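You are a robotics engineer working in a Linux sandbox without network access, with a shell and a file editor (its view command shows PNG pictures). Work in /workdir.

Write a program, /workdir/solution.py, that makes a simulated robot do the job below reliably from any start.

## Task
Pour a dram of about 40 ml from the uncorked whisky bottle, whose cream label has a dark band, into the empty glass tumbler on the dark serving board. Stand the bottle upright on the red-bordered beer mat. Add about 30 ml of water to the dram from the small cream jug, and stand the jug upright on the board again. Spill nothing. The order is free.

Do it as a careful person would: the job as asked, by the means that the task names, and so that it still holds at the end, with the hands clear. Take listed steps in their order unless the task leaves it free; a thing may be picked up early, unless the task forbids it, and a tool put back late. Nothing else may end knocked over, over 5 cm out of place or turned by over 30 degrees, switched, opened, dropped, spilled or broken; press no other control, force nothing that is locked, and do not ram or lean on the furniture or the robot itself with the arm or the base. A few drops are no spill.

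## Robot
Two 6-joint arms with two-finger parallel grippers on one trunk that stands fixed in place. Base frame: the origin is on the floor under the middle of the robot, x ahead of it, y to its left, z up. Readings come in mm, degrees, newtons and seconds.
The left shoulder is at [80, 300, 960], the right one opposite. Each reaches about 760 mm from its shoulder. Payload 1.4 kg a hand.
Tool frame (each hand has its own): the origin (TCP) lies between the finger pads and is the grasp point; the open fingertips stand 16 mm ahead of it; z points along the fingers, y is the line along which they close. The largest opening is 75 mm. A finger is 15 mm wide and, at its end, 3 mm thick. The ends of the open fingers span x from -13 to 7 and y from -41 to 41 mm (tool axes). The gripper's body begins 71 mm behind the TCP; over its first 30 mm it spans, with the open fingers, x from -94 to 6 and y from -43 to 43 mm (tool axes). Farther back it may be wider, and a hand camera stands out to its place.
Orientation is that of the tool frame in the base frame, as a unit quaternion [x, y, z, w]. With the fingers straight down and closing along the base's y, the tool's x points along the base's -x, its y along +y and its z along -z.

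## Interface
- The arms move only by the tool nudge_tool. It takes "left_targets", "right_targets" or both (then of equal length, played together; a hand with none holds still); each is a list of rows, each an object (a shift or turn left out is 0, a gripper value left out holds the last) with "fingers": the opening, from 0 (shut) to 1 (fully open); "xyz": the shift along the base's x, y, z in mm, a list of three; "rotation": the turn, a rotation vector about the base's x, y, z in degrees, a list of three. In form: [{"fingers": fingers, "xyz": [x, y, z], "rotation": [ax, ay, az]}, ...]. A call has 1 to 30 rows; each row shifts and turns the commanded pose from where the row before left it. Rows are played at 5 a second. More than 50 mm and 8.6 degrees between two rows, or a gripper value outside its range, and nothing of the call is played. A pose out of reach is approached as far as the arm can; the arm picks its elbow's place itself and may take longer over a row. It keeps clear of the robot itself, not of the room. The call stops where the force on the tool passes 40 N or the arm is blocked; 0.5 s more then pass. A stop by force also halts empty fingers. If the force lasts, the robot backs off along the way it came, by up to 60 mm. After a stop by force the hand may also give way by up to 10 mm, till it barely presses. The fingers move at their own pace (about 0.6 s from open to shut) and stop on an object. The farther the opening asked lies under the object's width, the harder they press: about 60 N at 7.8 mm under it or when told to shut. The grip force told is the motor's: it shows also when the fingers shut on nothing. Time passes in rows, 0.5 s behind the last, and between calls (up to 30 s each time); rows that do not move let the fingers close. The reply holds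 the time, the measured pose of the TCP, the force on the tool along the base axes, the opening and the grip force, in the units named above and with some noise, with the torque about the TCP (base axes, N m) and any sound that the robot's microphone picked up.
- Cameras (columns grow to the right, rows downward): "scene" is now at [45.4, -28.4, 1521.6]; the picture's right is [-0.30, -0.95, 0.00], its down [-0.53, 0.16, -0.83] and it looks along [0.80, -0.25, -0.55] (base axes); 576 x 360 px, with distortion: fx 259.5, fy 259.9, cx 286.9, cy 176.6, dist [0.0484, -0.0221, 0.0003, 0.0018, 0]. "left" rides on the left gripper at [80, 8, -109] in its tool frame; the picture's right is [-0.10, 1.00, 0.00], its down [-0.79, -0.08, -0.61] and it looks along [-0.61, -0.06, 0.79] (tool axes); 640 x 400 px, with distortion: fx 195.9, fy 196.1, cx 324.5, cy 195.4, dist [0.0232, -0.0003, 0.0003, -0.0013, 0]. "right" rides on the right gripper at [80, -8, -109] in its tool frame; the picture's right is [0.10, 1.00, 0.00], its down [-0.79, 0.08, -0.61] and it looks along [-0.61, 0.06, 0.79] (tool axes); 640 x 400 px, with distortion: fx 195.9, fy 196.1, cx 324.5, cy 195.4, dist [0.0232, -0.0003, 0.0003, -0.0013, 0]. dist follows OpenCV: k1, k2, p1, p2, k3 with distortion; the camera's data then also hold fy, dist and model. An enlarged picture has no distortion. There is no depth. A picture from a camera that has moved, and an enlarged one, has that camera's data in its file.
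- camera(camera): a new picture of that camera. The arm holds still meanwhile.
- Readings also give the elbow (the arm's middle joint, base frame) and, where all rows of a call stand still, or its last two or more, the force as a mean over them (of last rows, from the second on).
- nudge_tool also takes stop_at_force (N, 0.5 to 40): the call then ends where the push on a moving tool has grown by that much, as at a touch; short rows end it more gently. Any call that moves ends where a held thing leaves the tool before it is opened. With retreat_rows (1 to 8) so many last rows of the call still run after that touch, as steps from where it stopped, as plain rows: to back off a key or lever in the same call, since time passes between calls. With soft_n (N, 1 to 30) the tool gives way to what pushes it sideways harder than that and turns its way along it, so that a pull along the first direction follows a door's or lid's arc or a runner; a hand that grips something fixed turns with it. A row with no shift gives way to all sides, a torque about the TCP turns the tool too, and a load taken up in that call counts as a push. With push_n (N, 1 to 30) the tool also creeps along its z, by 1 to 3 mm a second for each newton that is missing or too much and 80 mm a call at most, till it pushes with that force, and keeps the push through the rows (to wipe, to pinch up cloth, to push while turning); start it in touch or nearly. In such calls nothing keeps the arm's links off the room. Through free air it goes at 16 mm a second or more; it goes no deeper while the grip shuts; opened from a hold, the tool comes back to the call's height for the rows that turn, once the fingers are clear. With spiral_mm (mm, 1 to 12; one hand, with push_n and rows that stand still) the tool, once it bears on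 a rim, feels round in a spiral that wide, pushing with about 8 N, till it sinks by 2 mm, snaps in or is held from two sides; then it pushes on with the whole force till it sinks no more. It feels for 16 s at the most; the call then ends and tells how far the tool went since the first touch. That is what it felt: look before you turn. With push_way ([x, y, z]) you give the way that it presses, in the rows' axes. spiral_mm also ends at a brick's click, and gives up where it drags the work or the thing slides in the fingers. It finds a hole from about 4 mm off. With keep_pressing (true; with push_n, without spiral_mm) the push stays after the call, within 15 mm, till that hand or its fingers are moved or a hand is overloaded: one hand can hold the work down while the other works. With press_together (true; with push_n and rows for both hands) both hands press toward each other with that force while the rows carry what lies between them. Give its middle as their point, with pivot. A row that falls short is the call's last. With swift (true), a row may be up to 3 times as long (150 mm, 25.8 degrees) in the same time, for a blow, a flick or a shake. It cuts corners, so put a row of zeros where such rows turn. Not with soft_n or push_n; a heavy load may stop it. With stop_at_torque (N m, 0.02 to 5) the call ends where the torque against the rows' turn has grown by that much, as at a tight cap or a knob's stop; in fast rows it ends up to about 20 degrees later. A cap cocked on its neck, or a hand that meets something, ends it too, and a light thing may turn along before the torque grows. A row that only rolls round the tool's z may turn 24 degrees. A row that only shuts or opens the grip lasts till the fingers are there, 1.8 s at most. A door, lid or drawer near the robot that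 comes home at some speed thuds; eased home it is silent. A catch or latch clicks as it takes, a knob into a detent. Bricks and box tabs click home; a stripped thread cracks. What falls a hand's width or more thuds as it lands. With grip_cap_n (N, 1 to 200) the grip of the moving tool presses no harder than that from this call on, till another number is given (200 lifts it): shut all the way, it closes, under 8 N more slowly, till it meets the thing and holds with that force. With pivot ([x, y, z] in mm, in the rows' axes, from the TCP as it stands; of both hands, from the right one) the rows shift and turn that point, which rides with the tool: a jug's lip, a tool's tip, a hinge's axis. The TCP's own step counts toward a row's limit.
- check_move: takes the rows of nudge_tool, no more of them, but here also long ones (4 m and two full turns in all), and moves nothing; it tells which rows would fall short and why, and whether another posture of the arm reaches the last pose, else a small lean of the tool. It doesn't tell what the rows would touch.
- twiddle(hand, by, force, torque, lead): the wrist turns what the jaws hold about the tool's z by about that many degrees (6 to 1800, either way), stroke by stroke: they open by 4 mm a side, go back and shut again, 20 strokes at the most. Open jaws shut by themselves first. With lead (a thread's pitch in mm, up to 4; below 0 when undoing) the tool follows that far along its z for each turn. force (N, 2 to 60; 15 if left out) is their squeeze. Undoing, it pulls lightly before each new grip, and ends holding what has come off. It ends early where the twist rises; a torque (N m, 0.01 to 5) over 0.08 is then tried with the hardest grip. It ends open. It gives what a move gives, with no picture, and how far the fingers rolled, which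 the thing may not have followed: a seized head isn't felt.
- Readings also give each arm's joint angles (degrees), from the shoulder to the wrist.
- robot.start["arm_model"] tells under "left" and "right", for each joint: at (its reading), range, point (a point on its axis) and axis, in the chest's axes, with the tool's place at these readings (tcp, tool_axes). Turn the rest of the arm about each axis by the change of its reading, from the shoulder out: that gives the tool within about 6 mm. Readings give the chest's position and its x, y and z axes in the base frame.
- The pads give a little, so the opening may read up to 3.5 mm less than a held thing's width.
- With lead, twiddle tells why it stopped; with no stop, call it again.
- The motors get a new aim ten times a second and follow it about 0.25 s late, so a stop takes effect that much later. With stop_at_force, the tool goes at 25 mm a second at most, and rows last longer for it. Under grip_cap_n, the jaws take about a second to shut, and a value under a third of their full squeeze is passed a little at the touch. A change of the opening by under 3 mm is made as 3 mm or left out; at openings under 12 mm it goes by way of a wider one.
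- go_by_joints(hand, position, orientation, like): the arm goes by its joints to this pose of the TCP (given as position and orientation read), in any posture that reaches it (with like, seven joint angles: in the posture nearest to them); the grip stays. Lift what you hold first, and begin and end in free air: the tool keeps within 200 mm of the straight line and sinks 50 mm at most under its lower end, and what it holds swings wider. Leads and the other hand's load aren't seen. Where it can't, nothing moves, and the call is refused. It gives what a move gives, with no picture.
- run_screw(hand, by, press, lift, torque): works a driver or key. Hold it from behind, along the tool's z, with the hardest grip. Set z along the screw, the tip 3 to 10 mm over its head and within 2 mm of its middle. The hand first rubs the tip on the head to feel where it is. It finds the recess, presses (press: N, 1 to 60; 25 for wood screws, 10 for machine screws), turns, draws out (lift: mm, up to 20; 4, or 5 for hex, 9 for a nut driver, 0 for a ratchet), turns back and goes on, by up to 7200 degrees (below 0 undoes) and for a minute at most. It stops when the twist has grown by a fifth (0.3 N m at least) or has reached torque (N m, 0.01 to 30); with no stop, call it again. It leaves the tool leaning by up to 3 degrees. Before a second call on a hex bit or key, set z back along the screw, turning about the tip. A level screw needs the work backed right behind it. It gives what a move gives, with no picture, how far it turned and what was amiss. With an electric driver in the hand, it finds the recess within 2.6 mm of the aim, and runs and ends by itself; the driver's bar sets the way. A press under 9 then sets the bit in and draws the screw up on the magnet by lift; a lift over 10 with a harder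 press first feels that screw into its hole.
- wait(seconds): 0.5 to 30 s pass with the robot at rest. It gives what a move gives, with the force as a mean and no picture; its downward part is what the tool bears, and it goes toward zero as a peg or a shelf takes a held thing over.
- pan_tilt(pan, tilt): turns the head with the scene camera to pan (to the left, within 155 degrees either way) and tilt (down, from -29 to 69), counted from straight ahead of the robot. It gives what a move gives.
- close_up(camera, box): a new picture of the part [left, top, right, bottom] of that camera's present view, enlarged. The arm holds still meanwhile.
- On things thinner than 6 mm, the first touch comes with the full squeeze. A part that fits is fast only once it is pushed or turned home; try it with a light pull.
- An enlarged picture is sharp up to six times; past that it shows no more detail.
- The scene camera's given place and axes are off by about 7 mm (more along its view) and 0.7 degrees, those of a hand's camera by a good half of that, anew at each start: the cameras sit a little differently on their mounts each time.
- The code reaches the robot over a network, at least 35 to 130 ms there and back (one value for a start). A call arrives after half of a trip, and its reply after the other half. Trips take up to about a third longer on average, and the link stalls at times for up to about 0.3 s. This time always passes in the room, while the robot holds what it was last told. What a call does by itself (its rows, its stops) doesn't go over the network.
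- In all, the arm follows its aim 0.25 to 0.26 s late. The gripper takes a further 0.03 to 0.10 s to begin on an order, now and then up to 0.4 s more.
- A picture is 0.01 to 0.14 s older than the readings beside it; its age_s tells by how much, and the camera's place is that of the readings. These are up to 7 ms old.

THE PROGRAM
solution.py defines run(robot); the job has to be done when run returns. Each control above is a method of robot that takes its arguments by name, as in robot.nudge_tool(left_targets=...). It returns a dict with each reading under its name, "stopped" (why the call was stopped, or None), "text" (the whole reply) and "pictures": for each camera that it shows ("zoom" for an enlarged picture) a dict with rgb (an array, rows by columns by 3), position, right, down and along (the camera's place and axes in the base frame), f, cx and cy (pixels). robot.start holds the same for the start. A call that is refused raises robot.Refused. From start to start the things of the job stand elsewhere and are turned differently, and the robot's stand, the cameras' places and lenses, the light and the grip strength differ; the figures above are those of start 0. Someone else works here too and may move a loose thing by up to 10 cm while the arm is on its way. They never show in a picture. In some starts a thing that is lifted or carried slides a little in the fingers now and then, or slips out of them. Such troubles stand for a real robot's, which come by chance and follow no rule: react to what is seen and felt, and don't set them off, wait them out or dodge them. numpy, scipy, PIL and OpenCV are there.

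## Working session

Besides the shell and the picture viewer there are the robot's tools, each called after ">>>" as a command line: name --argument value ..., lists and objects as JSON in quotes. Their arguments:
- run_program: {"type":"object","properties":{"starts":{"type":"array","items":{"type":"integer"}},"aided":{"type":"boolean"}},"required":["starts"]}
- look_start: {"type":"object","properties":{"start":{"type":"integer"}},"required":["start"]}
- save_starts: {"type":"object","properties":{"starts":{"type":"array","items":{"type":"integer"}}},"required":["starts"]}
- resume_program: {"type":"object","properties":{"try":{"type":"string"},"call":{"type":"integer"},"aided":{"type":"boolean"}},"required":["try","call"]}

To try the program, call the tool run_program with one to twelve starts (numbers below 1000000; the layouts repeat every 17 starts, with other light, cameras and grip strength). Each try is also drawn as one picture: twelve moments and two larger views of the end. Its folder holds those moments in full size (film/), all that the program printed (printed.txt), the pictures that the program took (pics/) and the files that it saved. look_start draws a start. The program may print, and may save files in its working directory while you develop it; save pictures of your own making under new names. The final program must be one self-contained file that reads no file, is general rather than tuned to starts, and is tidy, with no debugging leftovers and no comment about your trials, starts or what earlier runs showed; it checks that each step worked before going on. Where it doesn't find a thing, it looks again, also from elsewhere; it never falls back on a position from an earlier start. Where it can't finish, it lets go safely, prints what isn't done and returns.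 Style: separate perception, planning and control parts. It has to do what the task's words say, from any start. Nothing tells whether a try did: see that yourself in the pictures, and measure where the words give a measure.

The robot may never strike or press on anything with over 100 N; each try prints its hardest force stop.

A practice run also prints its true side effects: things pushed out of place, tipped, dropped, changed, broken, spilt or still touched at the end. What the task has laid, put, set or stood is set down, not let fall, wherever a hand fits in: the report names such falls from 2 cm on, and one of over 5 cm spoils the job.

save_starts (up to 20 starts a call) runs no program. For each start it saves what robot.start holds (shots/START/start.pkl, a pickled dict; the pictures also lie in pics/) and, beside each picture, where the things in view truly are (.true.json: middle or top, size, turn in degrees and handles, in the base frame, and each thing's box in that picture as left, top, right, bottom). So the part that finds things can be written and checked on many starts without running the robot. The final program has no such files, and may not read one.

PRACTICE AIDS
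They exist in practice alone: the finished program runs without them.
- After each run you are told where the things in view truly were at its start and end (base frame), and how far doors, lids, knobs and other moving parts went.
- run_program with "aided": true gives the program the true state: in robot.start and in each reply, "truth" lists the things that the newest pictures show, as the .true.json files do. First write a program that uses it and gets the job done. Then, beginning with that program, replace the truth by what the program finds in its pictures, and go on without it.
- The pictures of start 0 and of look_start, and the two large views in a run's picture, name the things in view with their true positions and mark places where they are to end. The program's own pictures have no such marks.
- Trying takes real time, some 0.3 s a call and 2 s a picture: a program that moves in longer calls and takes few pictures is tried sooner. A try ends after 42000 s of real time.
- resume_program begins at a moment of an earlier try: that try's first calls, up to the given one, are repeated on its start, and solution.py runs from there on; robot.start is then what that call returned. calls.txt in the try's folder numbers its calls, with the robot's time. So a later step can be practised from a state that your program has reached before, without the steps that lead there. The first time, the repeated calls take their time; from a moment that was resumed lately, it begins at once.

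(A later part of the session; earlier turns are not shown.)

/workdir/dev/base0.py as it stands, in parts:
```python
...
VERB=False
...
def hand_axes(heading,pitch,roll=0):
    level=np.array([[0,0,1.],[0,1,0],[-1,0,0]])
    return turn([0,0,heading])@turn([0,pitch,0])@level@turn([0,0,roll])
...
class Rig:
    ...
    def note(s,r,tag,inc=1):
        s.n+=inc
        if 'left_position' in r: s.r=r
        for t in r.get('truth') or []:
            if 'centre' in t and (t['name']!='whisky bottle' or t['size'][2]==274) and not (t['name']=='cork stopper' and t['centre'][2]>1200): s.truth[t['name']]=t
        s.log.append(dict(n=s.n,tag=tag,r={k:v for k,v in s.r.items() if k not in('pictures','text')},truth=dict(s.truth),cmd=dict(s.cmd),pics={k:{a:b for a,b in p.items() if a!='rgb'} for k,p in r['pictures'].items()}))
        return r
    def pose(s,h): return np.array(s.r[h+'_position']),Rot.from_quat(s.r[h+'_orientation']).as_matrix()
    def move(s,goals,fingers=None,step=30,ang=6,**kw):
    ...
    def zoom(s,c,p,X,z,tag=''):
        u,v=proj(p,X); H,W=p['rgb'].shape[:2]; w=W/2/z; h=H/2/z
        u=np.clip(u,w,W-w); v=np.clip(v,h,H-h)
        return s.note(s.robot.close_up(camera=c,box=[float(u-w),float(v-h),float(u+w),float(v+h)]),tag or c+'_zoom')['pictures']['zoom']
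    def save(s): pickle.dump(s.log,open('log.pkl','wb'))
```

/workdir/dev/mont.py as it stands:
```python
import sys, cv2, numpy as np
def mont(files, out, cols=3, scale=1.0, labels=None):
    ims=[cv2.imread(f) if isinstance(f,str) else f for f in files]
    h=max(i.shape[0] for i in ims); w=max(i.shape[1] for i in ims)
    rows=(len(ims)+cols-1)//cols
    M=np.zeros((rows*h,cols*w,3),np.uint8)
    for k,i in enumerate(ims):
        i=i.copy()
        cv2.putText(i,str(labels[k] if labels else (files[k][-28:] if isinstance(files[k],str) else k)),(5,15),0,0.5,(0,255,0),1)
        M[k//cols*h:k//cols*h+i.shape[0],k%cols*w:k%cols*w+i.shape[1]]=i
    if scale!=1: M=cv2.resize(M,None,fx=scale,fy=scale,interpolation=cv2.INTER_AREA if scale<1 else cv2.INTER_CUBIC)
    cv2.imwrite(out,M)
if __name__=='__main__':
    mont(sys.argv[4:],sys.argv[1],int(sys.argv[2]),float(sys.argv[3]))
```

```bash
cd /workdir; python3 - <<'E'
import sys,glob,cv2,json,numpy as np; sys.path.insert(0,'dev')
from mont import mont
ims=[];lab=[]
for s in range(17):
    d=glob.glob(f'runs/00[456]_start{s}')[0]
    a=cv2.imread(f'shots/{s}/pics/000_scene.png'); b=cv2.imread(d+'/pics/000_scene.png')
    df=cv2.blur(np.abs(a.astype(float)-b).mean(2),(5,5))
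    print(s,(df>25).sum(),end=' | ')
    l=cv2.imread(d+'/pics/006_zoom.png'); r=cv2.imread(d+'/pics/007_zoom.png')
    if l is None or r is None: print(sorted(glob.glob(d+'/pics/*.png'))[3:7]); continue
    ims.append(cv2.imread(sorted(glob.glob(d+'/pics/*zoom.png'))[1])); lab.append(s)
mont(ims,'dev/m1.png',4,0.8,lab)
E
```

```text
0 0 | 1 0 | 2 0 | 3 0 | 4 0 | 5 0 | 6 0 | 7 0 | 8 0 | 9 0 | 10 0 | 11 0 | 12 0 | 13 0 | 14 0 | 15 0 | 16 0 | 
```

View /workdir/dev/m1.png

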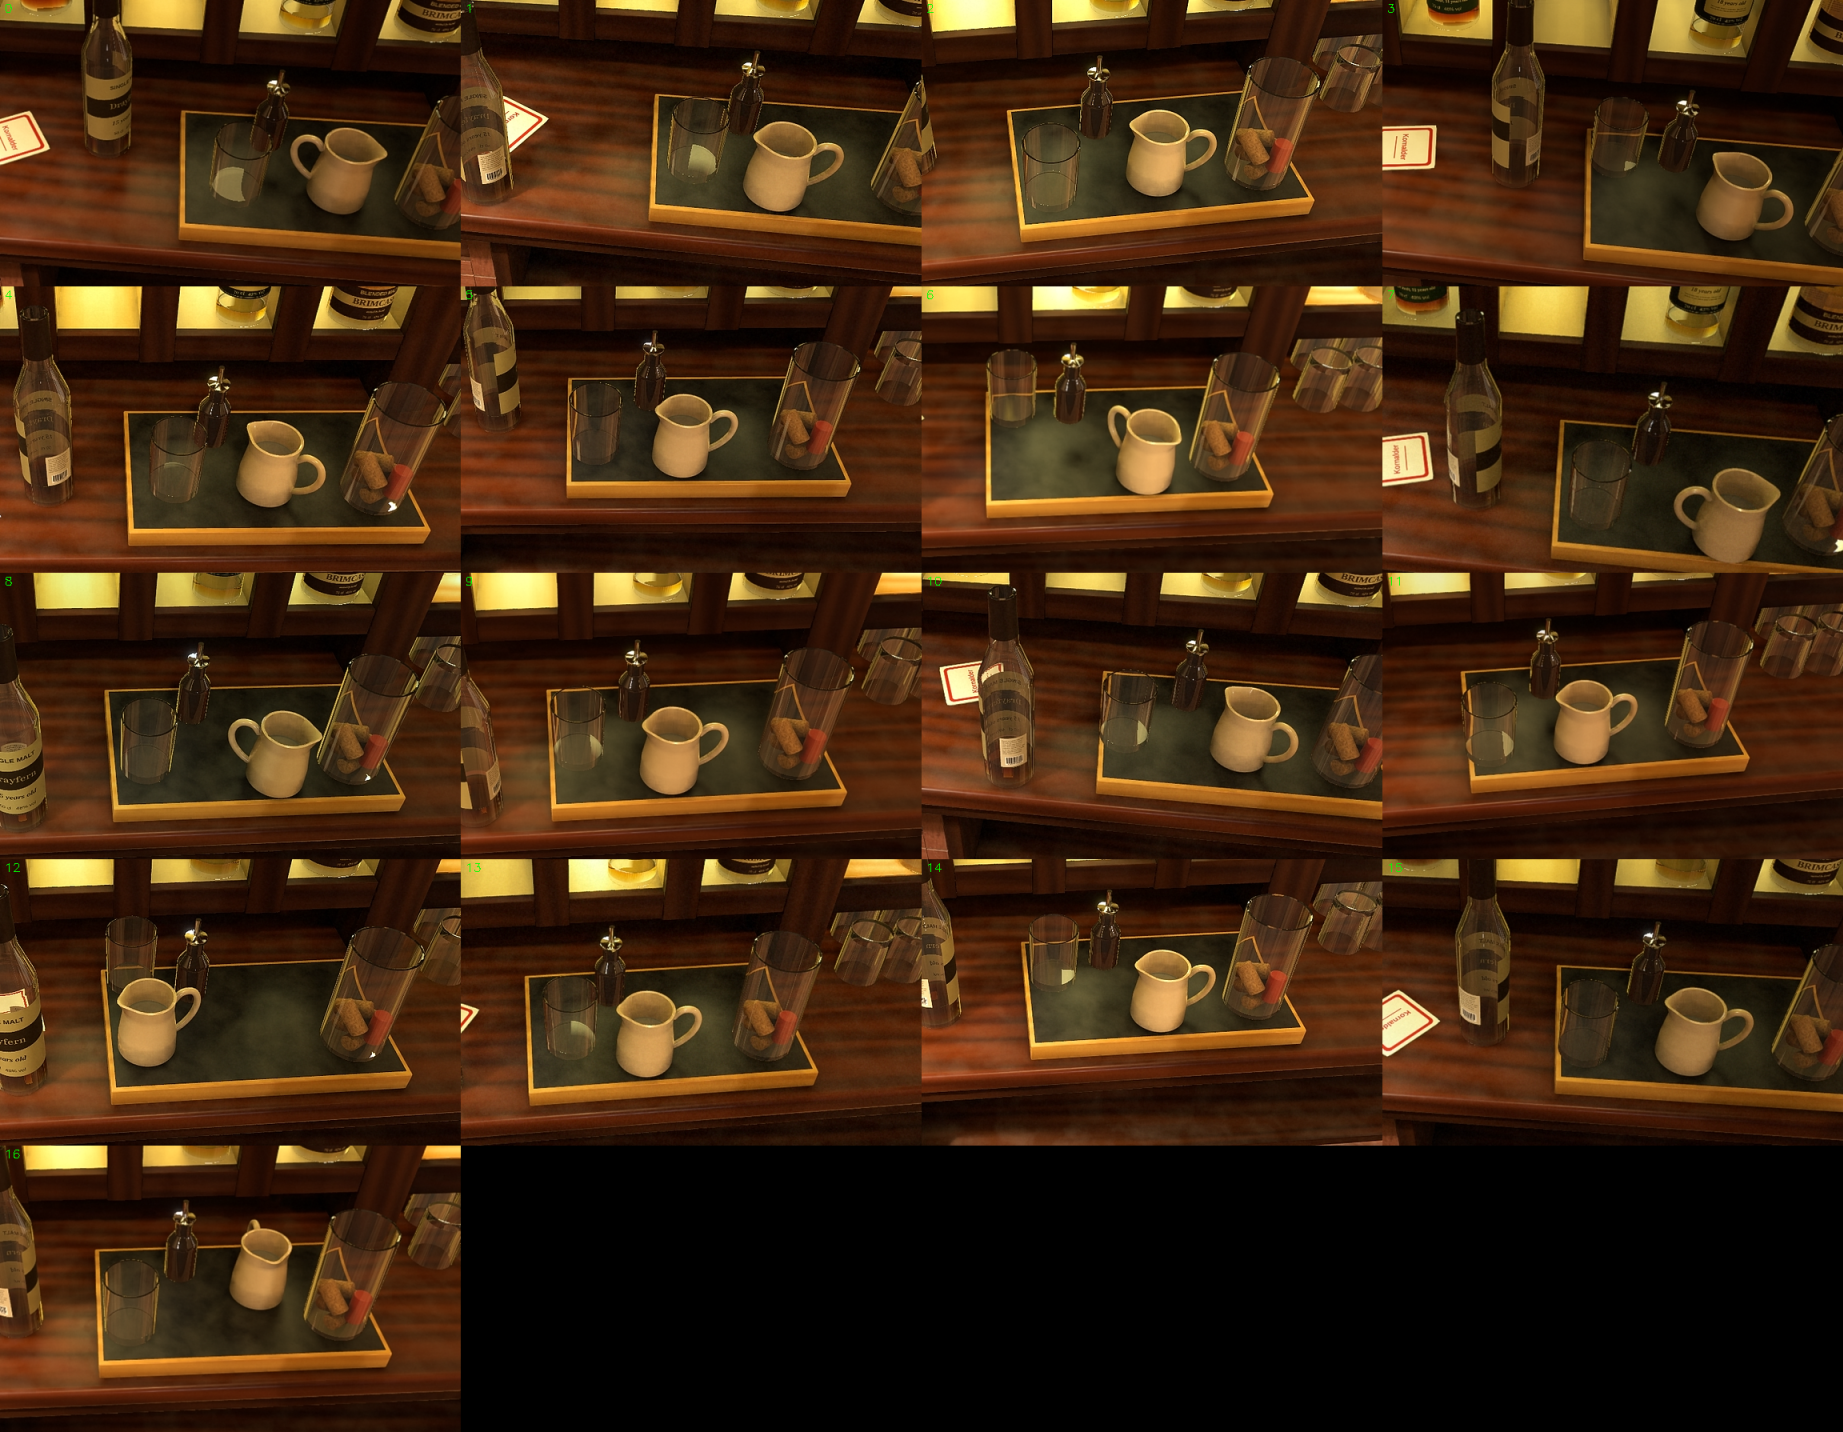

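```bash
cd /workdir; cat > dev/core.py <<'E'
import numpy as np, cv2, pickle, glob, json, os
from scipy.spatial.transform import Rotation as Rot
UP=np.array([0,0,1.])
def unit(v):
    v=np.asarray(v,float); return v/np.maximum(np.linalg.norm(v,axis=-1,keepdims=True),1e-9)
def turn(v): return Rot.from_rotvec(np.asarray(v,float),degrees=True).as_matrix()
def turn_of(R): return Rot.from_matrix(R).as_rotvec(degrees=True)
class View:
    def __init__(s,p):
        s.rgb=np.asarray(p['rgb']); s.place=np.array(p['position'],float)
        s.axes=Rot.from_matrix(np.stack([p['right'],p['down'],p['along']],1)).as_matrix()
        s.f=np.array([p['f'],p.get('fy',p['f'])]); s.c=np.array([p['cx'],p['cy']])
        s.dist=np.array(p['dist'],float) if 'dist' in p else None
    def project(s,X):
        d=(np.asarray(X,float)-s.place)@s.axes
        z=np.maximum(d[...,2],1); x,y=d[...,0]/z,d[...,1]/z
        if s.dist is not None:
            k1,k2,p1,p2,_=s.dist; r2=np.minimum(x*x+y*y,4); g=1+k1*r2+k2*r2*r2
            x,y=x*g+2*p1*x*y+p2*(r2+2*x*x), y*g+p1*(r2+2*y*y)+2*p2*x*y
        return np.stack([x,y],-1)*s.f+s.c
    def rays(s,uv):
        uv=np.asarray(uv,float); q=(uv-s.c)/s.f
        if s.dist is not None: q=cv2.undistortPoints(q.reshape(-1,1,2),np.eye(3),s.dist).reshape(uv.shape)
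        return unit(np.concatenate([q,np.ones_like(q[...,:1])],-1))@s.axes.T
    def on_level(s,uv,z):
        r=s.rays(uv); return s.place+r*((z-s.place[2])/r[...,2:])
def load(run):
    L=pickle.load(open(run+'/log.pkl','rb')); out=[]
    files=sorted(f for f in glob.glob(run+'/pics/*.png') if '/000_' not in f); k=0
    for l in L:
        l['views']={}
        for c,p in l['pics'].items():
            if l['n']==0: f=f'{run}/pics/000_{c}.png'
            else:
                if k>=len(files): continue
                f=files[k]; k+=1
            l['file']=f
            l['views'][c]=l['view']=View(dict(p,rgb=cv2.imread(f)[...,::-1].copy()))
    return L
def segments(v,minlen=15):
    g=np.sqrt(v.rgb.astype(np.float32).mean(2)/255)*255
    seg=cv2.createLineSegmentDetector(cv2.LSD_REFINE_STD,0.8,0.6,1.2).detect(g.astype(np.uint8))[0].reshape(-1,2,2)
    ln=np.linalg.norm(seg[:,0]-seg[:,1],axis=1)
    return seg[ln>minlen],ln[ln>minlen]
GRIP=np.array([[270,160],[145,270],[215,400],[420,400],[500,270],[378,160],[355,170],[355,255],[290,255],[290,170]],np.float32)
def manhattan(v,yaw,hand,span=9):
    seg,ln=segments(v)
    if hand:
        keep=np.array([cv2.pointPolygonTest(GRIP,tuple(map(float,m)),False)<0 for m in seg.mean(1)]); seg,ln=seg[keep],ln[keep]
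    r=v.rays(seg); m=unit(np.cross(r[:,0],r[:,1])); mid=unit(r.sum(1))
    A=turn([0,0,yaw])
    g=np.arange(-span,span+.1,1.); cand=np.stack(np.meshgrid(g,g,g),-1).reshape(-1,3)
    Rs=turn(cand); D=np.einsum('nji,jk->nik',Rs,A)
    lever=np.sqrt(1-(mid@A)**2)+1e-3
    e=np.abs(np.einsum('si,nik->nsk',m,D))/lever
    w=np.minimum(ln,100)
    sc=(np.exp(-(e.min(2)/0.02)**2)*w).sum(1); R=Rs[sc.argmax()]
    for it in range(12):
        mm=m@R.T; e=mm@A/lever; k=np.abs(e).argmin(1); i=np.arange(len(k)); e=e[i,k]
        J=np.cross(mm,A.T[k])/lever[i,k][:,None]
        sig=0.35/ln+0.002; W=1/sig**2/(1+(e/(2*sig))**2)**2
        H=(J*W[:,None]).T@J+np.eye(3)/0.1**2; d=-np.linalg.solve(H,(J*W[:,None]).T@e); R=turn(np.degrees(d))@R
    inl=np.abs(e)<2*sig
    return R,np.degrees(np.sqrt(np.diag(np.linalg.inv(H)))),[int(ln[inl&(k==j)].sum()) for j in range(3)]
E
cat > dev/t1.py <<'E'
from core import *
np.set_printoptions(precision=2,suppress=True,linewidth=200)
for s in (0,17,34,1,2,3):
    L=load(glob.glob(f'../runs/00[456]_start{s}')[0]); yaw=L[-1]['truth']['serving board']['yaw']+90
    print('start',s)
    for cam in ('scene','left','right'):
      out=[]
      for l in L:
        if cam in l['views']:
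            R,sd,n=manhattan(l['views'][cam],yaw,cam!='scene'); out.append(f"{turn_of(R)} sd{sd.max():.2f}")
      print('  ',cam,*out)
E
cd dev; time python3 t1.py
```

```text
start 0
   scene [-0.    0.52  0.46] sd0.15 [-0.12  0.7   0.35] sd0.11 [-0.11  0.67  0.18] sd0.13
   left [-1.16  1.81 -0.24] sd0.09 [-2.18  0.75 -0.73] sd0.11 [ 1.28  2.46 -1.55] sd0.14
   right [-0.69 -2.67  1.87] sd0.08 [-2.68 -1.85  1.39] sd0.09 [-1.25 -2.89  0.74] sd0.09
start 17
   scene [-0.1   0.8   0.49] sd0.11 [-0.16  0.8   0.41] sd0.10 [-0.2   0.87  0.39] sd0.11
   left [-0.84  1.43  0.28] sd0.09 [-2.58  0.16 -0.12] sd0.11 [ 0.66  2.01 -0.98] sd0.16
   right [-0.66 -2.06  1.98] sd0.09 [-3.28 -1.22  1.46] sd0.09 [-1.89 -2.5   0.86] sd0.09
start 34
   scene [-0.05  0.32  0.  ] sd0.11 [-0.29  0.39  0.08] sd0.11 [-0.29  0.31 -0.  ] sd0.13
   left [-1.4   2.08 -0.24] sd0.09 [-1.94  0.76 -0.47] sd0.10 [ 1.23  2.04 -1.09] sd0.13
   right [-1.16 -2.12  1.77] sd0.15 [-3.08 -1.5   1.29] sd0.10 [-2.09 -2.87  0.69] sd0.10
start 1
   scene [0.52 0.36 0.16] sd0.15 [0.31 0.67 0.06] sd0.10 [0.42 0.86 0.14] sd0.14
   left [0.75 1.52 0.69] sd0.07 [-1.2   1.71  0.96] sd0.10 [0.35 1.75 0.78] sd0.10
   right [-1.64 -2.31 -1.29] sd0.12 [-1.5  -0.89 -1.48] sd0.08 [-0.22 -2.01 -1.93] sd0.07
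start 2
   scene [ 0.57  0.64 -0.21] sd0.12 [ 0.63  0.37 -0.31] sd0.08 [ 0.65  0.43 -0.28] sd0.10
   left [-2.05  2.22  7.64] sd0.10 [-6.81  1.72  5.48] sd0.11 [-5.88  4.26  1.51] sd0.16
   right [-0.48 -0.46 -0.62] sd0.14 [-0.27 -0.44 -0.33] sd0.09 [ 0.55 -1.05 -0.44] sd0.10
start 3
   scene [-0.41 -0.51  0.19] sd0.12 [-0.46 -0.52  0.07] sd0.09 [-0.36 -0.31  0.21] sd0.13
   left [ 2.19  2.7  -7.23] sd0.08 [ 3.08  2.58 -5.27] sd0.11 [ 7.55 -0.37 -0.86] sd0.11
   right [-0.13 -3.3  -1.4 ] sd0.14 [-1.05 -2.5  -0.95] sd0.09 [ 1.03 -3.29 -1.21] sd0.10
real	0m13.704s
user	0m12.845s
sys	0m1.042s
```

```bash
cd /workdir; cat > dev/e2.py <<'E'
def run(robot):
    g=Rig(robot)
    try:
        for h in('left','right'):
            q=g.cam(h); g.zoom(h,q,g.pose(h)[0]+[0,0,20],2.5,h+' fingers')
        g.move({'left':([290,340,960],hand_axes(0,90)),'right':([280,-340,960],hand_axes(0,90))})
        g.move({'left':([300,350,1080],hand_axes(-20,55)),'right':([300,-350,1080],hand_axes(25,55))})
        g.note(robot.pan_tilt(pan=0,tilt=42),'pt')
        p=g.cam('scene'); T=g.truth
        b,t,j=[np.array(T[n]['centre']) for n in('whisky bottle','medium tumbler','water jug')]
        g.move({'left':([b[0]-160,b[1]+100,1075],hand_axes(-30,10)),'right':([j[0]-130,j[1],1025],hand_axes(0,20))})
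        q=g.cam('right'); g.zoom('right',q,j,4,'jug'); g.zoom('right',q,t,4,'tumbler0'); g.zoom('right',q,T['dasher bottle']['centre'],4,'dasher')
        q=g.cam('left'); g.zoom('left',q,b+[0,0,70],2.5,'bottle top'); g.zoom('left',q,b-[0,0,70],2.,'bottle foot')
        g.move({'right':([t[0]-130,t[1]-40,1020],hand_axes(20,20))})
        q=g.cam('right'); g.zoom('right',q,t,4,'tumbler')
        g.move({'left':([330,200,1100],hand_axes(0,20)),'right':([330,-200,1100],hand_axes(0,20))})
        for roll,pitch in((0,0),(90,0),(-90,0)):
            g.move({'left':([330,100,1250],hand_axes(-85,30)),'right':([450,-130,1250],hand_axes(5,pitch,roll))})
            q=g.cam('left'); pp,R=g.pose('right'); g.zoom('left',q,pp+R@[0,0,-80],2,'hand%d'%roll)
            g.zoom('scene',p,pp+R@[0,0,-80],2,'shand%d'%roll)
    finally: g.save()
E
cat dev/base0.py dev/e2.py > solution.py
```

```text
(no output)
```

>>> run_program --starts '[5]' --aided true

```text
start 5: the program crashed; ended at 8 s after 12 calls; force stops 0; side effects: none; picture: runs/007_start5/film.png
truly, at the start (base frame, mm): 
truly, at the end (base frame, mm): 
Traceback (most recent call last):
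  File "solution.py", line 71, in run
    q=g.cam('right'); g.zoom('right',q,j,4,'jug'); g.zoom('right',q,t,4,'tumbler0'); g.zoom('right',q,T['dasher bottle']['centre'],4,'dasher')
                                                                                                      ~^^^^^^^^^^^^^^^^^
KeyError: 'dasher bottle'
```

```bash
cd /workdir/dev; cat > show.py <<'E'
import sys
from core import *
from mont import mont
run=glob.glob('../runs/'+sys.argv[1])[0]; L=load(run); pats=sys.argv[4:]
sel=[l for l in L if 'view' in l and l['n']>0 and any((p==str(l['n'])) or (not p.isdigit() and p in l['tag']) for p in pats)]
mont([l['file'] for l in sel],'m1.png',int(sys.argv[2]),float(sys.argv[3]),[f"{l['n']} {l['tag']}" for l in sel])
E
rm m1.png; python3 show.py '007*' 3 0.9 fingers jug tumbler bottle hand
```

```text
(no output)
```

View /workdir/dev/m1.png

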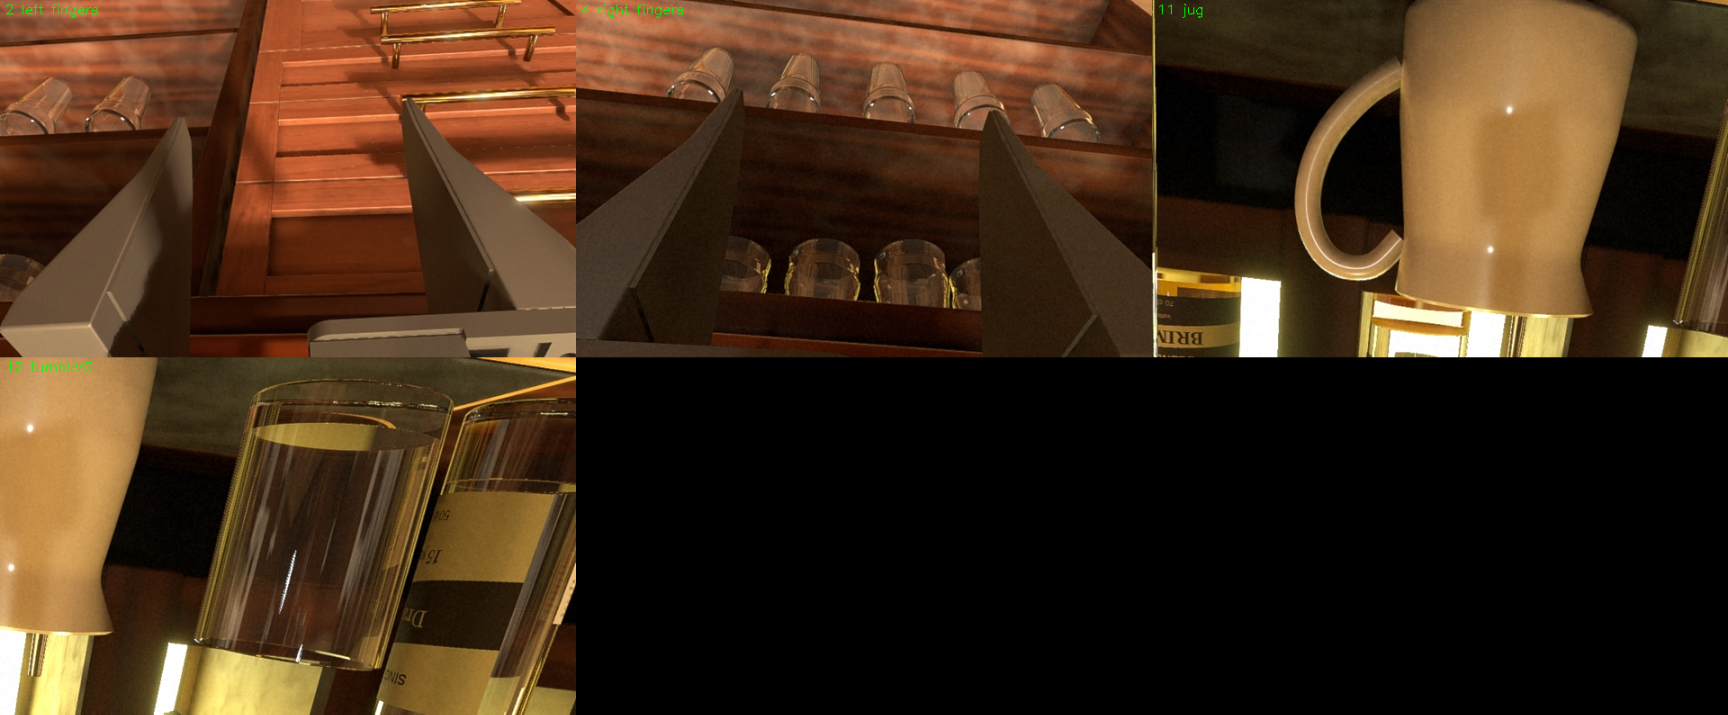

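```bash
cd /workdir; sed -i "s/; g.zoom('right',q,T\['dasher bottle'\]\['centre'\],4,'dasher')//; s/g.zoom('right',q,j,4,'jug')/g.zoom('right',q,j-[0,0,6],3.5,'jug')/" dev/e2.py; cat dev/base0.py dev/e2.py > solution.py
```

```text
(no output)
```

>>> run_program --starts '[5]' --aided true

```text
start 5: the program ran to its end; ended at 26 s after 31 calls; force stops 0; side effects: none; picture: runs/008_start5/film.png
truly, at the start (base frame, mm): 
truly, at the end (base frame, mm): whisky bottle middle [702.0, 117.0, 1040.0], turned 35.0 degrees; medium tumbler middle [614.0, -23.0, 975.0], turned 160.0 degrees; beer mat middle [563.0, 214.0, 904.0], turned -1.0 degrees; water jug middle [594.0, -151.0, 974.0], turned -90.0 degrees; serving board top [659.0, -167.0, 931.0], turned -90.0 degrees; dasher top middle [709.0, -104.0, 1034.0], turned -90.0 degrees; glass jar middle [609.0, -294.0, 1006.0], turned -90.0 degrees; dasher bottle middle [709.0, -104.0, 978.0], turned -90.0 degrees; serving board middle [659.0, -167.0, 917.0], turned -90.0 degrees; cork stopper middle [854.0, -153.0, 1334.0], turned -90.0 degrees; whisky bottle middle [854.0, -153.0, 1188.0], turned -90.0 degrees
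```

```bash
cd /workdir/dev; cat > rect.py <<'E'
from core import *
def plane(v,o,ex,ey,xr,yr,k=5,grid=10,gamma=0.6):
    xs=np.arange(xr[0],xr[1],1/k); ys=np.arange(yr[1],yr[0],-1/k)
    P=o+xs[None,:,None]*ex+ys[:,None,None]*ey
    uv=v.project(P).astype(np.float32)
    im=cv2.remap(v.rgb[...,::-1].copy(),uv[...,0],uv[...,1],cv2.INTER_CUBIC)
    im=((im/255.)**gamma*255).astype(np.uint8); ov=im.copy()
    for x in range(xr[0],xr[1],grid):
        cv2.line(ov,(int((x-xr[0])*k),0),(int((x-xr[0])*k),im.shape[0]),(255,255,0),1)
    for y in range(yr[0],yr[1],grid):
        cv2.line(ov,(0,int((yr[1]-y)*k)),(im.shape[1],int((yr[1]-y)*k)),(255,255,0),1)
    im=cv2.addWeighted(im,.75,ov,.25,0)
    for x in range(xr[0],xr[1],grid): cv2.putText(im,str(x),(int((x-xr[0])*k)-8,im.shape[0]-4),0,.35,(255,255,255),1)
    for y in range(yr[0],yr[1],grid): cv2.putText(im,str(y),(0,int((yr[1]-y)*k)+3),0,.35,(255,255,255),1)
    return im
E
cat > t2.py <<'E'
from rect import *
from mont import mont
L=load(glob.glob('../runs/008*')[0]); T=L[-1]['truth']; ims=[]; ims2=[]
for l in L:
    if l['tag'] in('left','right'): R,sd,n=manhattan(l['view'],0,True); print(l['n'],turn_of(R).round(1),sd.round(2))
    if l['tag'] in('jug','tumbler','bottle top','bottle foot'):
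        v=l['view']; v.axes=R@v.axes
        t=T[{'j':'water jug','t':'medium tumbler','b':'whisky bottle'}[l['tag'][0]]]; o=np.r_[t['centre'][:2],t['foot_top_z'][0]]
        if l['tag']=='jug': o+=[0,14,0]
        ex=unit(np.cross(o-v.place,UP)); print(l['tag'],(o-v.place).round())
        ims.append(plane(v,o,ex,UP,*{'jug':((-50,80),(-20,110),6),'tumbler':((-60,60),(-20,110),6),'bottle top':((-50,50),(130,290),5),'bottle foot':((-50,50),(-20,140),5)}[l['tag']]))
    if l['tag'].startswith('hand') or l['tag'].startswith('shand'):
        ims2.append(((cv2.imread(l['file'])/255.)**.6*255).astype(np.uint8))
H=max(i.shape[0] for i in ims)
cv2.imwrite('m1.png',cv2.resize(np.hstack([np.pad(i,((0,H-i.shape[0]),(0,0),(0,0))) for i in ims]),None,fx=.8,fy=.8,interpolation=cv2.INTER_AREA))
mont(ims2,'m2.png',2,1)
E
python3 t2.py
```

```text
1 [-2.   0.2  1.1] [0.07 0.1  0.06]
3 [-1.3 -0.5  1.1] [0.08 0.14 0.07]
10 [-1.4 -1.   0.2] [0.06 0.08 0.17]
jug [261.  22. -61.]
13 [-1.   0.9 -1. ] [0.06 0.09 0.09]
bottle top [ 265. -170. -115.]
bottle foot [ 265. -170. -115.]
17 [-1.5 -1.1 -0.3] [0.07 0.12 0.13]
tumbler [253.  92. -51.]
21 [-0.9  1.3  0.1] [0.07 0.09 0.1 ]
25 [-1.   1.3  0. ] [0.07 0.08 0.09]
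29 [-0.9  1.5 -0.1] [0.07 0.09 0.09]
```

View /workdir/dev/m1.png

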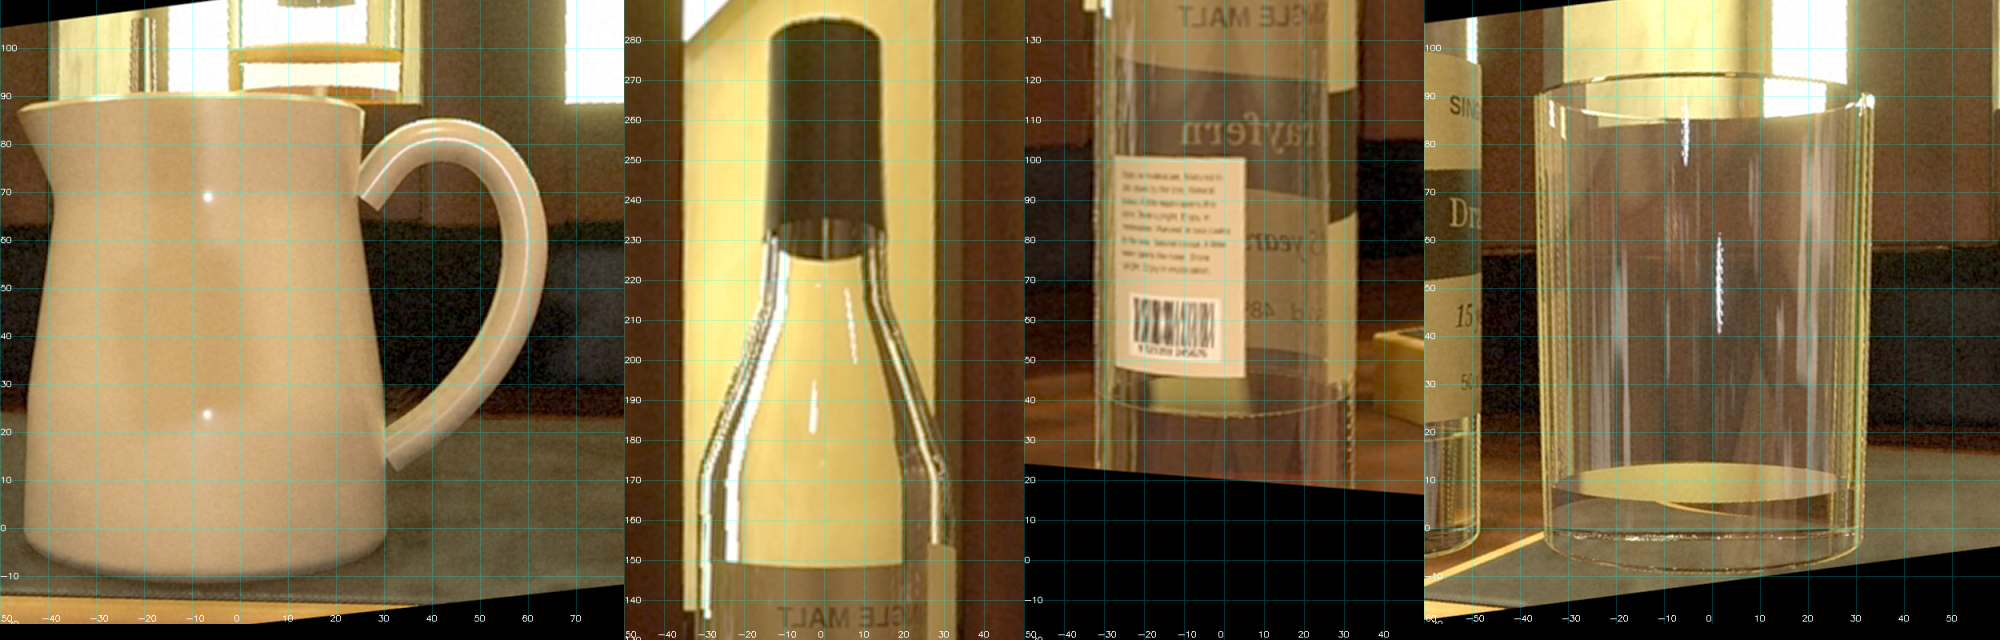

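View /workdir/dev/m2.png

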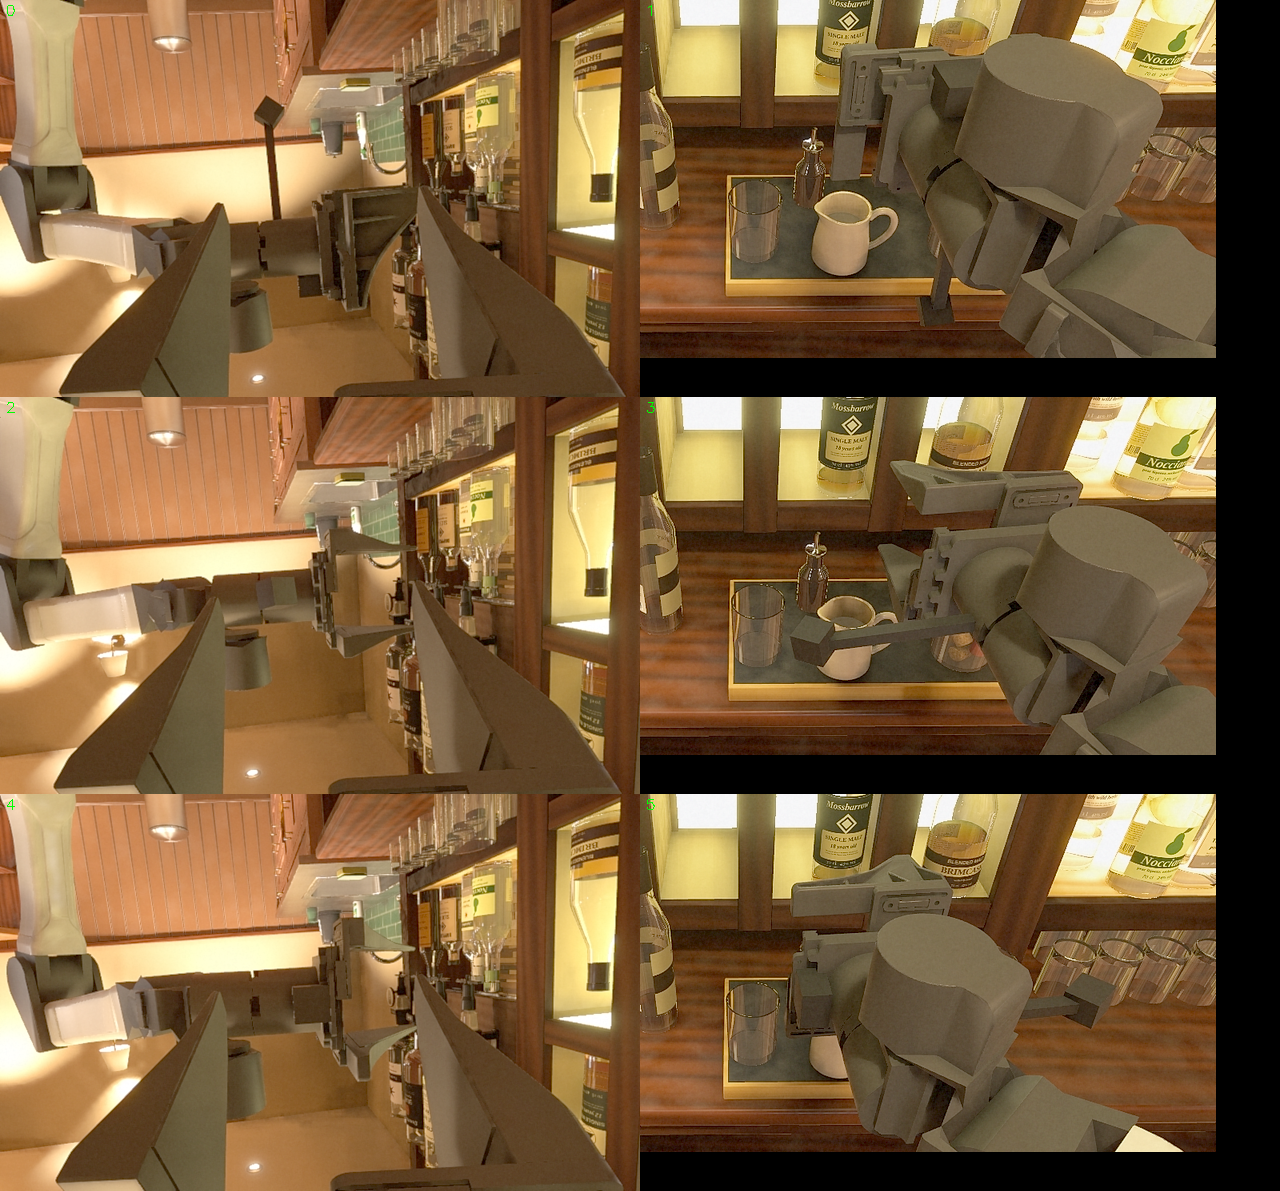

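```bash
cd /workdir; python3 - <<'E'
import pickle,glob
for d in sorted(glob.glob('runs/00[4-8]*')):
    L=pickle.load(open(d+'/log.pkl','rb')); print(d[5:],''.join('T' if l['r'].get('truth') else '.' for l in L),end=' | ')
E
cat > dev/e3.py <<'E'
def settle(g,h,p,R,n=3):
    for i in range(n):
        pm,Rm=g.pose(h)
        if np.linalg.norm(pm-p)<1: break
        pc,Rc=g.cmd[h]; g.move({h:(pc+(p-pm),R@Rm.T@Rc)})
def run(robot):
    global VERB; VERB=True
    g=Rig(robot)
    try:
        g.move({'left':([290,340,960],hand_axes(0,90)),'right':([280,-340,960],hand_axes(0,90))})
        g.move({'left':([300,350,1080],hand_axes(-20,55)),'right':([300,-350,1080],hand_axes(25,55))})
        g.note(robot.pan_tilt(pan=0,tilt=42),'pt')
        p=g.cam('scene')
        b=np.array([702,117,903.]); t=np.array([614,-23,931.])
        R=hand_axes(-16,10); d=turn([0,0,-16])[:,0]; G=b+[0,0,105]
        g.move({'left':(G-110*d+[0,0,20],R),'right':([450,-100,1000],hand_axes(25,40))})
        g.move({'left':(G-60*d,R)}); settle(g,'left',G-60*d,R); g.cam('left','pre')
        g.move({'left':(g.cmd['left'][0]+68*d,g.cmd['left'][1])},step=8); g.cam('left','in')
        g.move({'left':g.cmd['left']},fingers=0); g.cam('left','shut')
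        pm,Rm=g.pose('left'); top=Rm.T@(b+[0,0,274]-pm)
        g.move({'left':(g.cmd['left'][0]+[0,0,50],g.cmd['left'][1])},step=10); g.cam('left','lift')
        side=np.cross(d,UP)
        def at(a,hgt):
            Ra=turn(d*a)@Rm; return (t+[0,0,88+hgt]-side*12-Ra@top,Ra)
        q=g.cam('right','obs'); g.zoom('right',q,t+[0,0,60],3.5,'z0')
        for a,hg in((10,210),(40,150),(60,80),(70,50)): g.move({'left':at(a,hg)},step=15,ang=4)
        g.cam('left','tilt')
        for a in list(range(72,92)):
            g.move({'left':at(a,45)}); g.zoom('right',q,t+[0,0,60],3.5,'z%d'%a)
            g.zoom('scene',p,t+[0,30,70],4,'s%d'%a)
        g.move({'left':at(75,50)}); g.zoom('right',q,t+[0,0,60],3.5,'zend');g.zoom('scene',p,t+[0,30,70],4,'send')
        for a,hg in((60,80),(40,150),(0,210)): g.move({'left':at(a,hg)},step=15,ang=4)
        g.cam('left','back')
        g.move({'left':(pm+[0,0,30],Rm)},step=15)
        for i in range(10): g.move({'left':(g.cmd['left'][0]-[0,0,4],Rm)})
        g.move({'left':g.cmd['left']},fingers=1)
    finally: g.save()
E
cat dev/base0.py dev/e3.py > solution.py
```

```text
004_start0 .T.................. | 004_start1 .T...........TTTTTTT | 004_start2 TTTTTTTTTTTTTTTTTTTT | 005_start10 .TTTTTTTTTTTTTTTTTTT | 005_start11 .TTTTTTTTTTTTTTTTTTT | 005_start12 TTTTTTTTTTTTTTTTTTTT | 005_start13 .TTTTTTTTTTTTTTTTTTT | 005_start14 .TTTTTTTTTTTTTTTTTTT | 005_start3 .T.................. | 005_start4 .T.................. | 005_start5 .TTTTTTTTTTTTTTTTTTT | 005_start6 .TTTTTTTTTTTTTTTTTTT | 005_start7 ......... | 005_start8 .TTTTTTTTTTTT....... | 005_start9 TTTTTTTTTTTTTTTTTTTT | 006_start15 .T...........TTTTTTT | 006_start16 .TTTTTTTTTTTTTTTTTTT | 006_start17 .T.................. | 006_start34 .T.................. | 007_start5 .....TTTT.... | 008_start5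 .....TTTT.......TTTTTTTTTTTTTTTT | 
```

>>> run_program --starts '[5]' --aided true

```text
start 5: the program ran to its end; ended at 63 s after 102 calls; force stops 0; side effects: none; picture: runs/009_start5/film.png
truly, at the start (base frame, mm): 
truly, at the end (base frame, mm): 
-38.2, 105.3, -86.6] open 64.1 60.5
84 45.6 left [663.4 140.2 990.7] err [ -4.3  -0.7 -33.9] [ 0.1  5.8 -0.2] F [4.3, -1.6, -2.2] q [22.6, 38.2, 0.0, 96.3, -35.5, 105.4, -72.3] open 64.1 60.4
87 47.3 left [660.6 136.6 980.8] err [ -2.4  12.  -33.8] [4.2 4.8 1.7] F [-0.2, 1.8, -3.8] q [23.2, 38.2, 0.0, 95.1, -32.5, 107.3, -60.9] open 63.8 58.1
88 48.9 left [ 651.5  100.2 1002.3] err [ -1.2  11.6 -38.3] [4.  4.7 1.7] F [-3.1, 3.0, -4.5] q [25.8, 35.4, 0.0, 88.7, -20.8, 107.6, -39.8] open 63.8 58.1
89 51.7 left [ 625.1   25.9 1015.7] err [  2.   40.5 -46.9] [9.6 5.8 5. ] F [-6.1, 8.7, -5.1] q [31.5, 35.7, 0.0, 78.1, -5.2, 111.1, -1.5] open 63.8 58.9
91 54.6 left [ 697.1  104.1 1013.1] err [-10.7  -9.8 -27.5] [ 0.5  5.  -0.8] F [-9.8, 1.9, -3.3] q [16.9, 41.8, 0.0, 71.2, -8.5, 89.5, 0.8] open 63.8 58.2
92 55.4 left [ 697.1  104.3 1013.2] err [-10.7  -9.6 -23.4] [ 0.5  4.9 -0.8] F [-2.0, -1.2, -0.1] q [16.9, 41.8, 0.0, 71.3, -8.6, 89.5, 0.8] open 63.8 58.1
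93 56.1 left [ 698.4  105.2 1013.3] err [ -9.4  -8.7 -19.3] [ 0.4  4.6 -0.8] F [2.1, -1.8, 0.9] q [16.8, 41.9, 0.0, 71.3, -9.1, 89.5, 0.7] open 63.8 58.4
94 56.9 left [ 699.6  105.7 1012.8] err [ -8.2  -8.2 -15.8] [ 0.3  3.7 -0.6] F [1.1, -1.5, 0.9] q [16.7, 42.0, 0.0, 72.2, -10.9, 89.5, 0.6] open 63.8 58.5
95 57.7 left [ 700.1  105.8 1012.6] err [ -7.7  -8.1 -12. ] [ 0.2  3.2 -0.7] F [1.5, -0.6, 1.7] q [16.7, 42.0, 0.0, 72.7, -12.0, 89.5, 0.5] open 63.8 58.3
96 58.5 left [ 700.5  106.  1012.3] err [-7.3 -7.9 -8.3] [ 0.1  2.9 -0.7] F [-1.0, -0.5, 1.6] q [16.7, 42.0, 0.0, 73.0, -12.6, 89.5, 0.5] open 63.8 58.2
97 59.2 left [ 701.1  106.  1012.1] err [-6.7 -7.9 -4.5] [ 0.   2.5 -0.7] F [-1.9, -0.2, 1.9] q [16.7, 42.0, 0.0, 73.4, -13.5, 89.5, 0.5] open 63.8 58.7
98 60.1 left [ 701.6  106.  1012.1] err [-6.2 -7.9 -0.5] [-0.2  1.7 -0.8] F [3.1, -1.8, 2.5] q [16.7, 42.0, 0.0, 74.1, -14.9, 89.5, 0.4] open 63.8 58.1
99 60.9 left [ 702.   106.2 1011.9] err [-5.8 -7.7  3.3] [-0.2  1.1 -0.8] F [2.5, -2.3, 2.8] q [16.7, 42.0, 0.0, 74.8, -16.3, 89.5, 0.4] open 63.8 58.5
100 61.7 left [ 702.3  106.  1011.2] err [-5.5 -7.9  6.6] [-0.4  0.7 -0.9] F [-4.7, 0.7, 3.1] q [16.7, 42.1, 0.0, 75.2, -17.1, 89.5, 0.4] open 63.8 58.6
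101 62.5 left [ 702.6  105.9 1011. ] err [-5.2 -8.  10.4] [-0.4  0.2 -0.7] F [-1.9, -0.9, 3.0] q [16.7, 42.1, 0.0, 75.7, -18.2, 89.5, 0.3] open 63.8 58.6
102 63.4 left [ 703.2  107.3 1008.4] err [-4.6 -6.6  7.8] [-0.4  0.5 -0.5] F [-4.0, -0.3, 2.1] q [16.5, 42.4, 0.0, 75.6, -18.1, 89.6, 0.3] open 74.8 0.1
```

```bash
cd /workdir/dev; grep left ../runs/009*/printed.txt | sed -n '3,18p;30,36p' | sed 's/ q .*open/ o/'; rm m1.png; python3 show.py '009*' 4 0.75 pre shut tilt z0 z80 z84 z86 z88 z90 zend s88 send
```

```text
5 8.2 left [ 591.4  147.9 1026. ] err [-4.9  0.6 -2. ] [ 0.3  0.6 -0.2] F [-6.7, 2.8, -0.9] o 75.1 0.1
6 9.2 left [ 639.7  134.5 1009.5] err [-4.6  1.   1.5] [ 0.1  0.1 -0.3] F [-7.7, 2.5, -0.7] o 75.1 0.1
7 10.0 left [ 646.8  133.7 1008.9] err [-2.1  1.1  2.4] [ 0.2 -0.1 -0.1] F [-5.4, 1.9, -0.5] o 75.1 0.1
8 10.9 left [ 646.6  133.2 1009.2] err [0.1 0.8 3.6] [-0.1 -0.3  0.1] F [1.1, -1.3, 0.6] o 75.1 0.0
9 11.8 left [ 645.   132.9 1006. ] err [0.8 0.1 1.6] [-0.  -0.2  0.4] F [1.5, 0.4, -1.0] o 75.1 0.0
11 14.3 left [ 708.   115.  1010.5] err [-1.6  1.   6.1] [-0.2 -0.6  0.3] F [-7.6, 2.3, -1.0] o 75.1 0.0
13 15.8 left [ 707.8  113.9 1010.6] err [-1.8 -0.1  6.2] [-0.1 -0.7 -0.2] F [-4.5, 1.1, 0.7] o 64.1 60.0
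15 17.6 left [ 702.7  115.7 1014. ] err [ -6.9   1.7 -40.4] [ 1.5  5.4 -0.1] F [-5.9, 1.4, -5.4] o 64.1 60.1
19 20.3 left [ 633.1   25.9 1016.3] err [  2.   12.7 -48.6] [4.  6.  1.8] F [4.7, 0.1, -2.6] o 64.1 60.3
20 22.5 left [ 647.8   80.4 1005.5] err [ -4.9  -8.2 -35.1] [ 1.3  5.1 -1.4] F [4.4, -4.0, -2.6] o 64.1 59.9
21 24.0 left [655.5 117.4 984.3] err [ -7.5  -7.2 -30.3] [ 1.5  6.2 -1.3] F [-0.2, -1.7, 0.2] o 64.1 59.6
22 25.2 left [661.3 132.3 977.9] err [ -5.2  -4.3 -32.9] [-0.3  6.2 -0.5] F [-3.9, 0.8, -1.6] o 64.1 60.3
24 26.1 left [662.5 134.  981.8] err [ -4.5  -4.5 -29.5] [-1.   5.7 -0.5] F [0.4, -0.4, -0.9] o 64.1 60.1
27 27.0 left [662.8 134.6 982.4] err [ -4.4  -4.7 -31.6] [-1.6  5.7 -0.5] F [-4.0, 2.0, -1.5] o 64.1 60.0
30 28.1 left [663.1 134.8 984.7] err [ -4.4  -5.4 -32.1] [-1.7  5.5 -0.4] F [-3.2, 1.6, -1.8] o 64.1 59.9
33 29.0 left [663.5 135.7 985.3] err [ -4.2  -5.2 -34.3] [-2.6  5.7 -0.3] F [1.2, -0.2, -2.9] o 64.1 59.8
69 40.4 left [ 667.9  141.2 1019.1] err [ -1.4  -5.2 -34.8] [-2.8  4.6 -0.6] F [0.9, -0.6, -3.8] o 64.1 60.3
72 41.4 left [ 667.9  141.3 1021.4] err [ -1.4  -5.3 -35.4] [-3.   4.5 -0.5] F [-0.1, -1.4, -5.9] o 64.1 60.0
75 42.3 left [ 668.5  141.5 1024.1] err [ -0.8  -5.2 -35.6] [-3.1  4.4 -0.6] F [0.3, -0.4, -4.0] o 64.1 60.2
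78 43.3 left [ 668.4  142.2 1026.5] err [ -1.   -4.5 -36.1] [-3.1  4.5 -0.5] F [-3.9, 0.8, -3.4] o 64.1 60.2
81 44.2 left [ 668.4  142.8 1030.2] err [ -1.   -3.9 -35.3] [-2.9  4.3 -0.6] F [2.1, -0.5, -4.0] o 64.1 60.5
84 45.6 left [663.4 140.2 990.7] err [ -4.3  -0.7 -33.9] [ 0.1  5.8 -0.2] F [4.3, -1.6, -2.2] o 64.1 60.4
87 47.3 left [660.6 136.6 980.8] err [ -2.4  12.  -33.8] [4.2 4.8 1.7] F [-0.2, 1.8, -3.8] o 63.8 58.1
```

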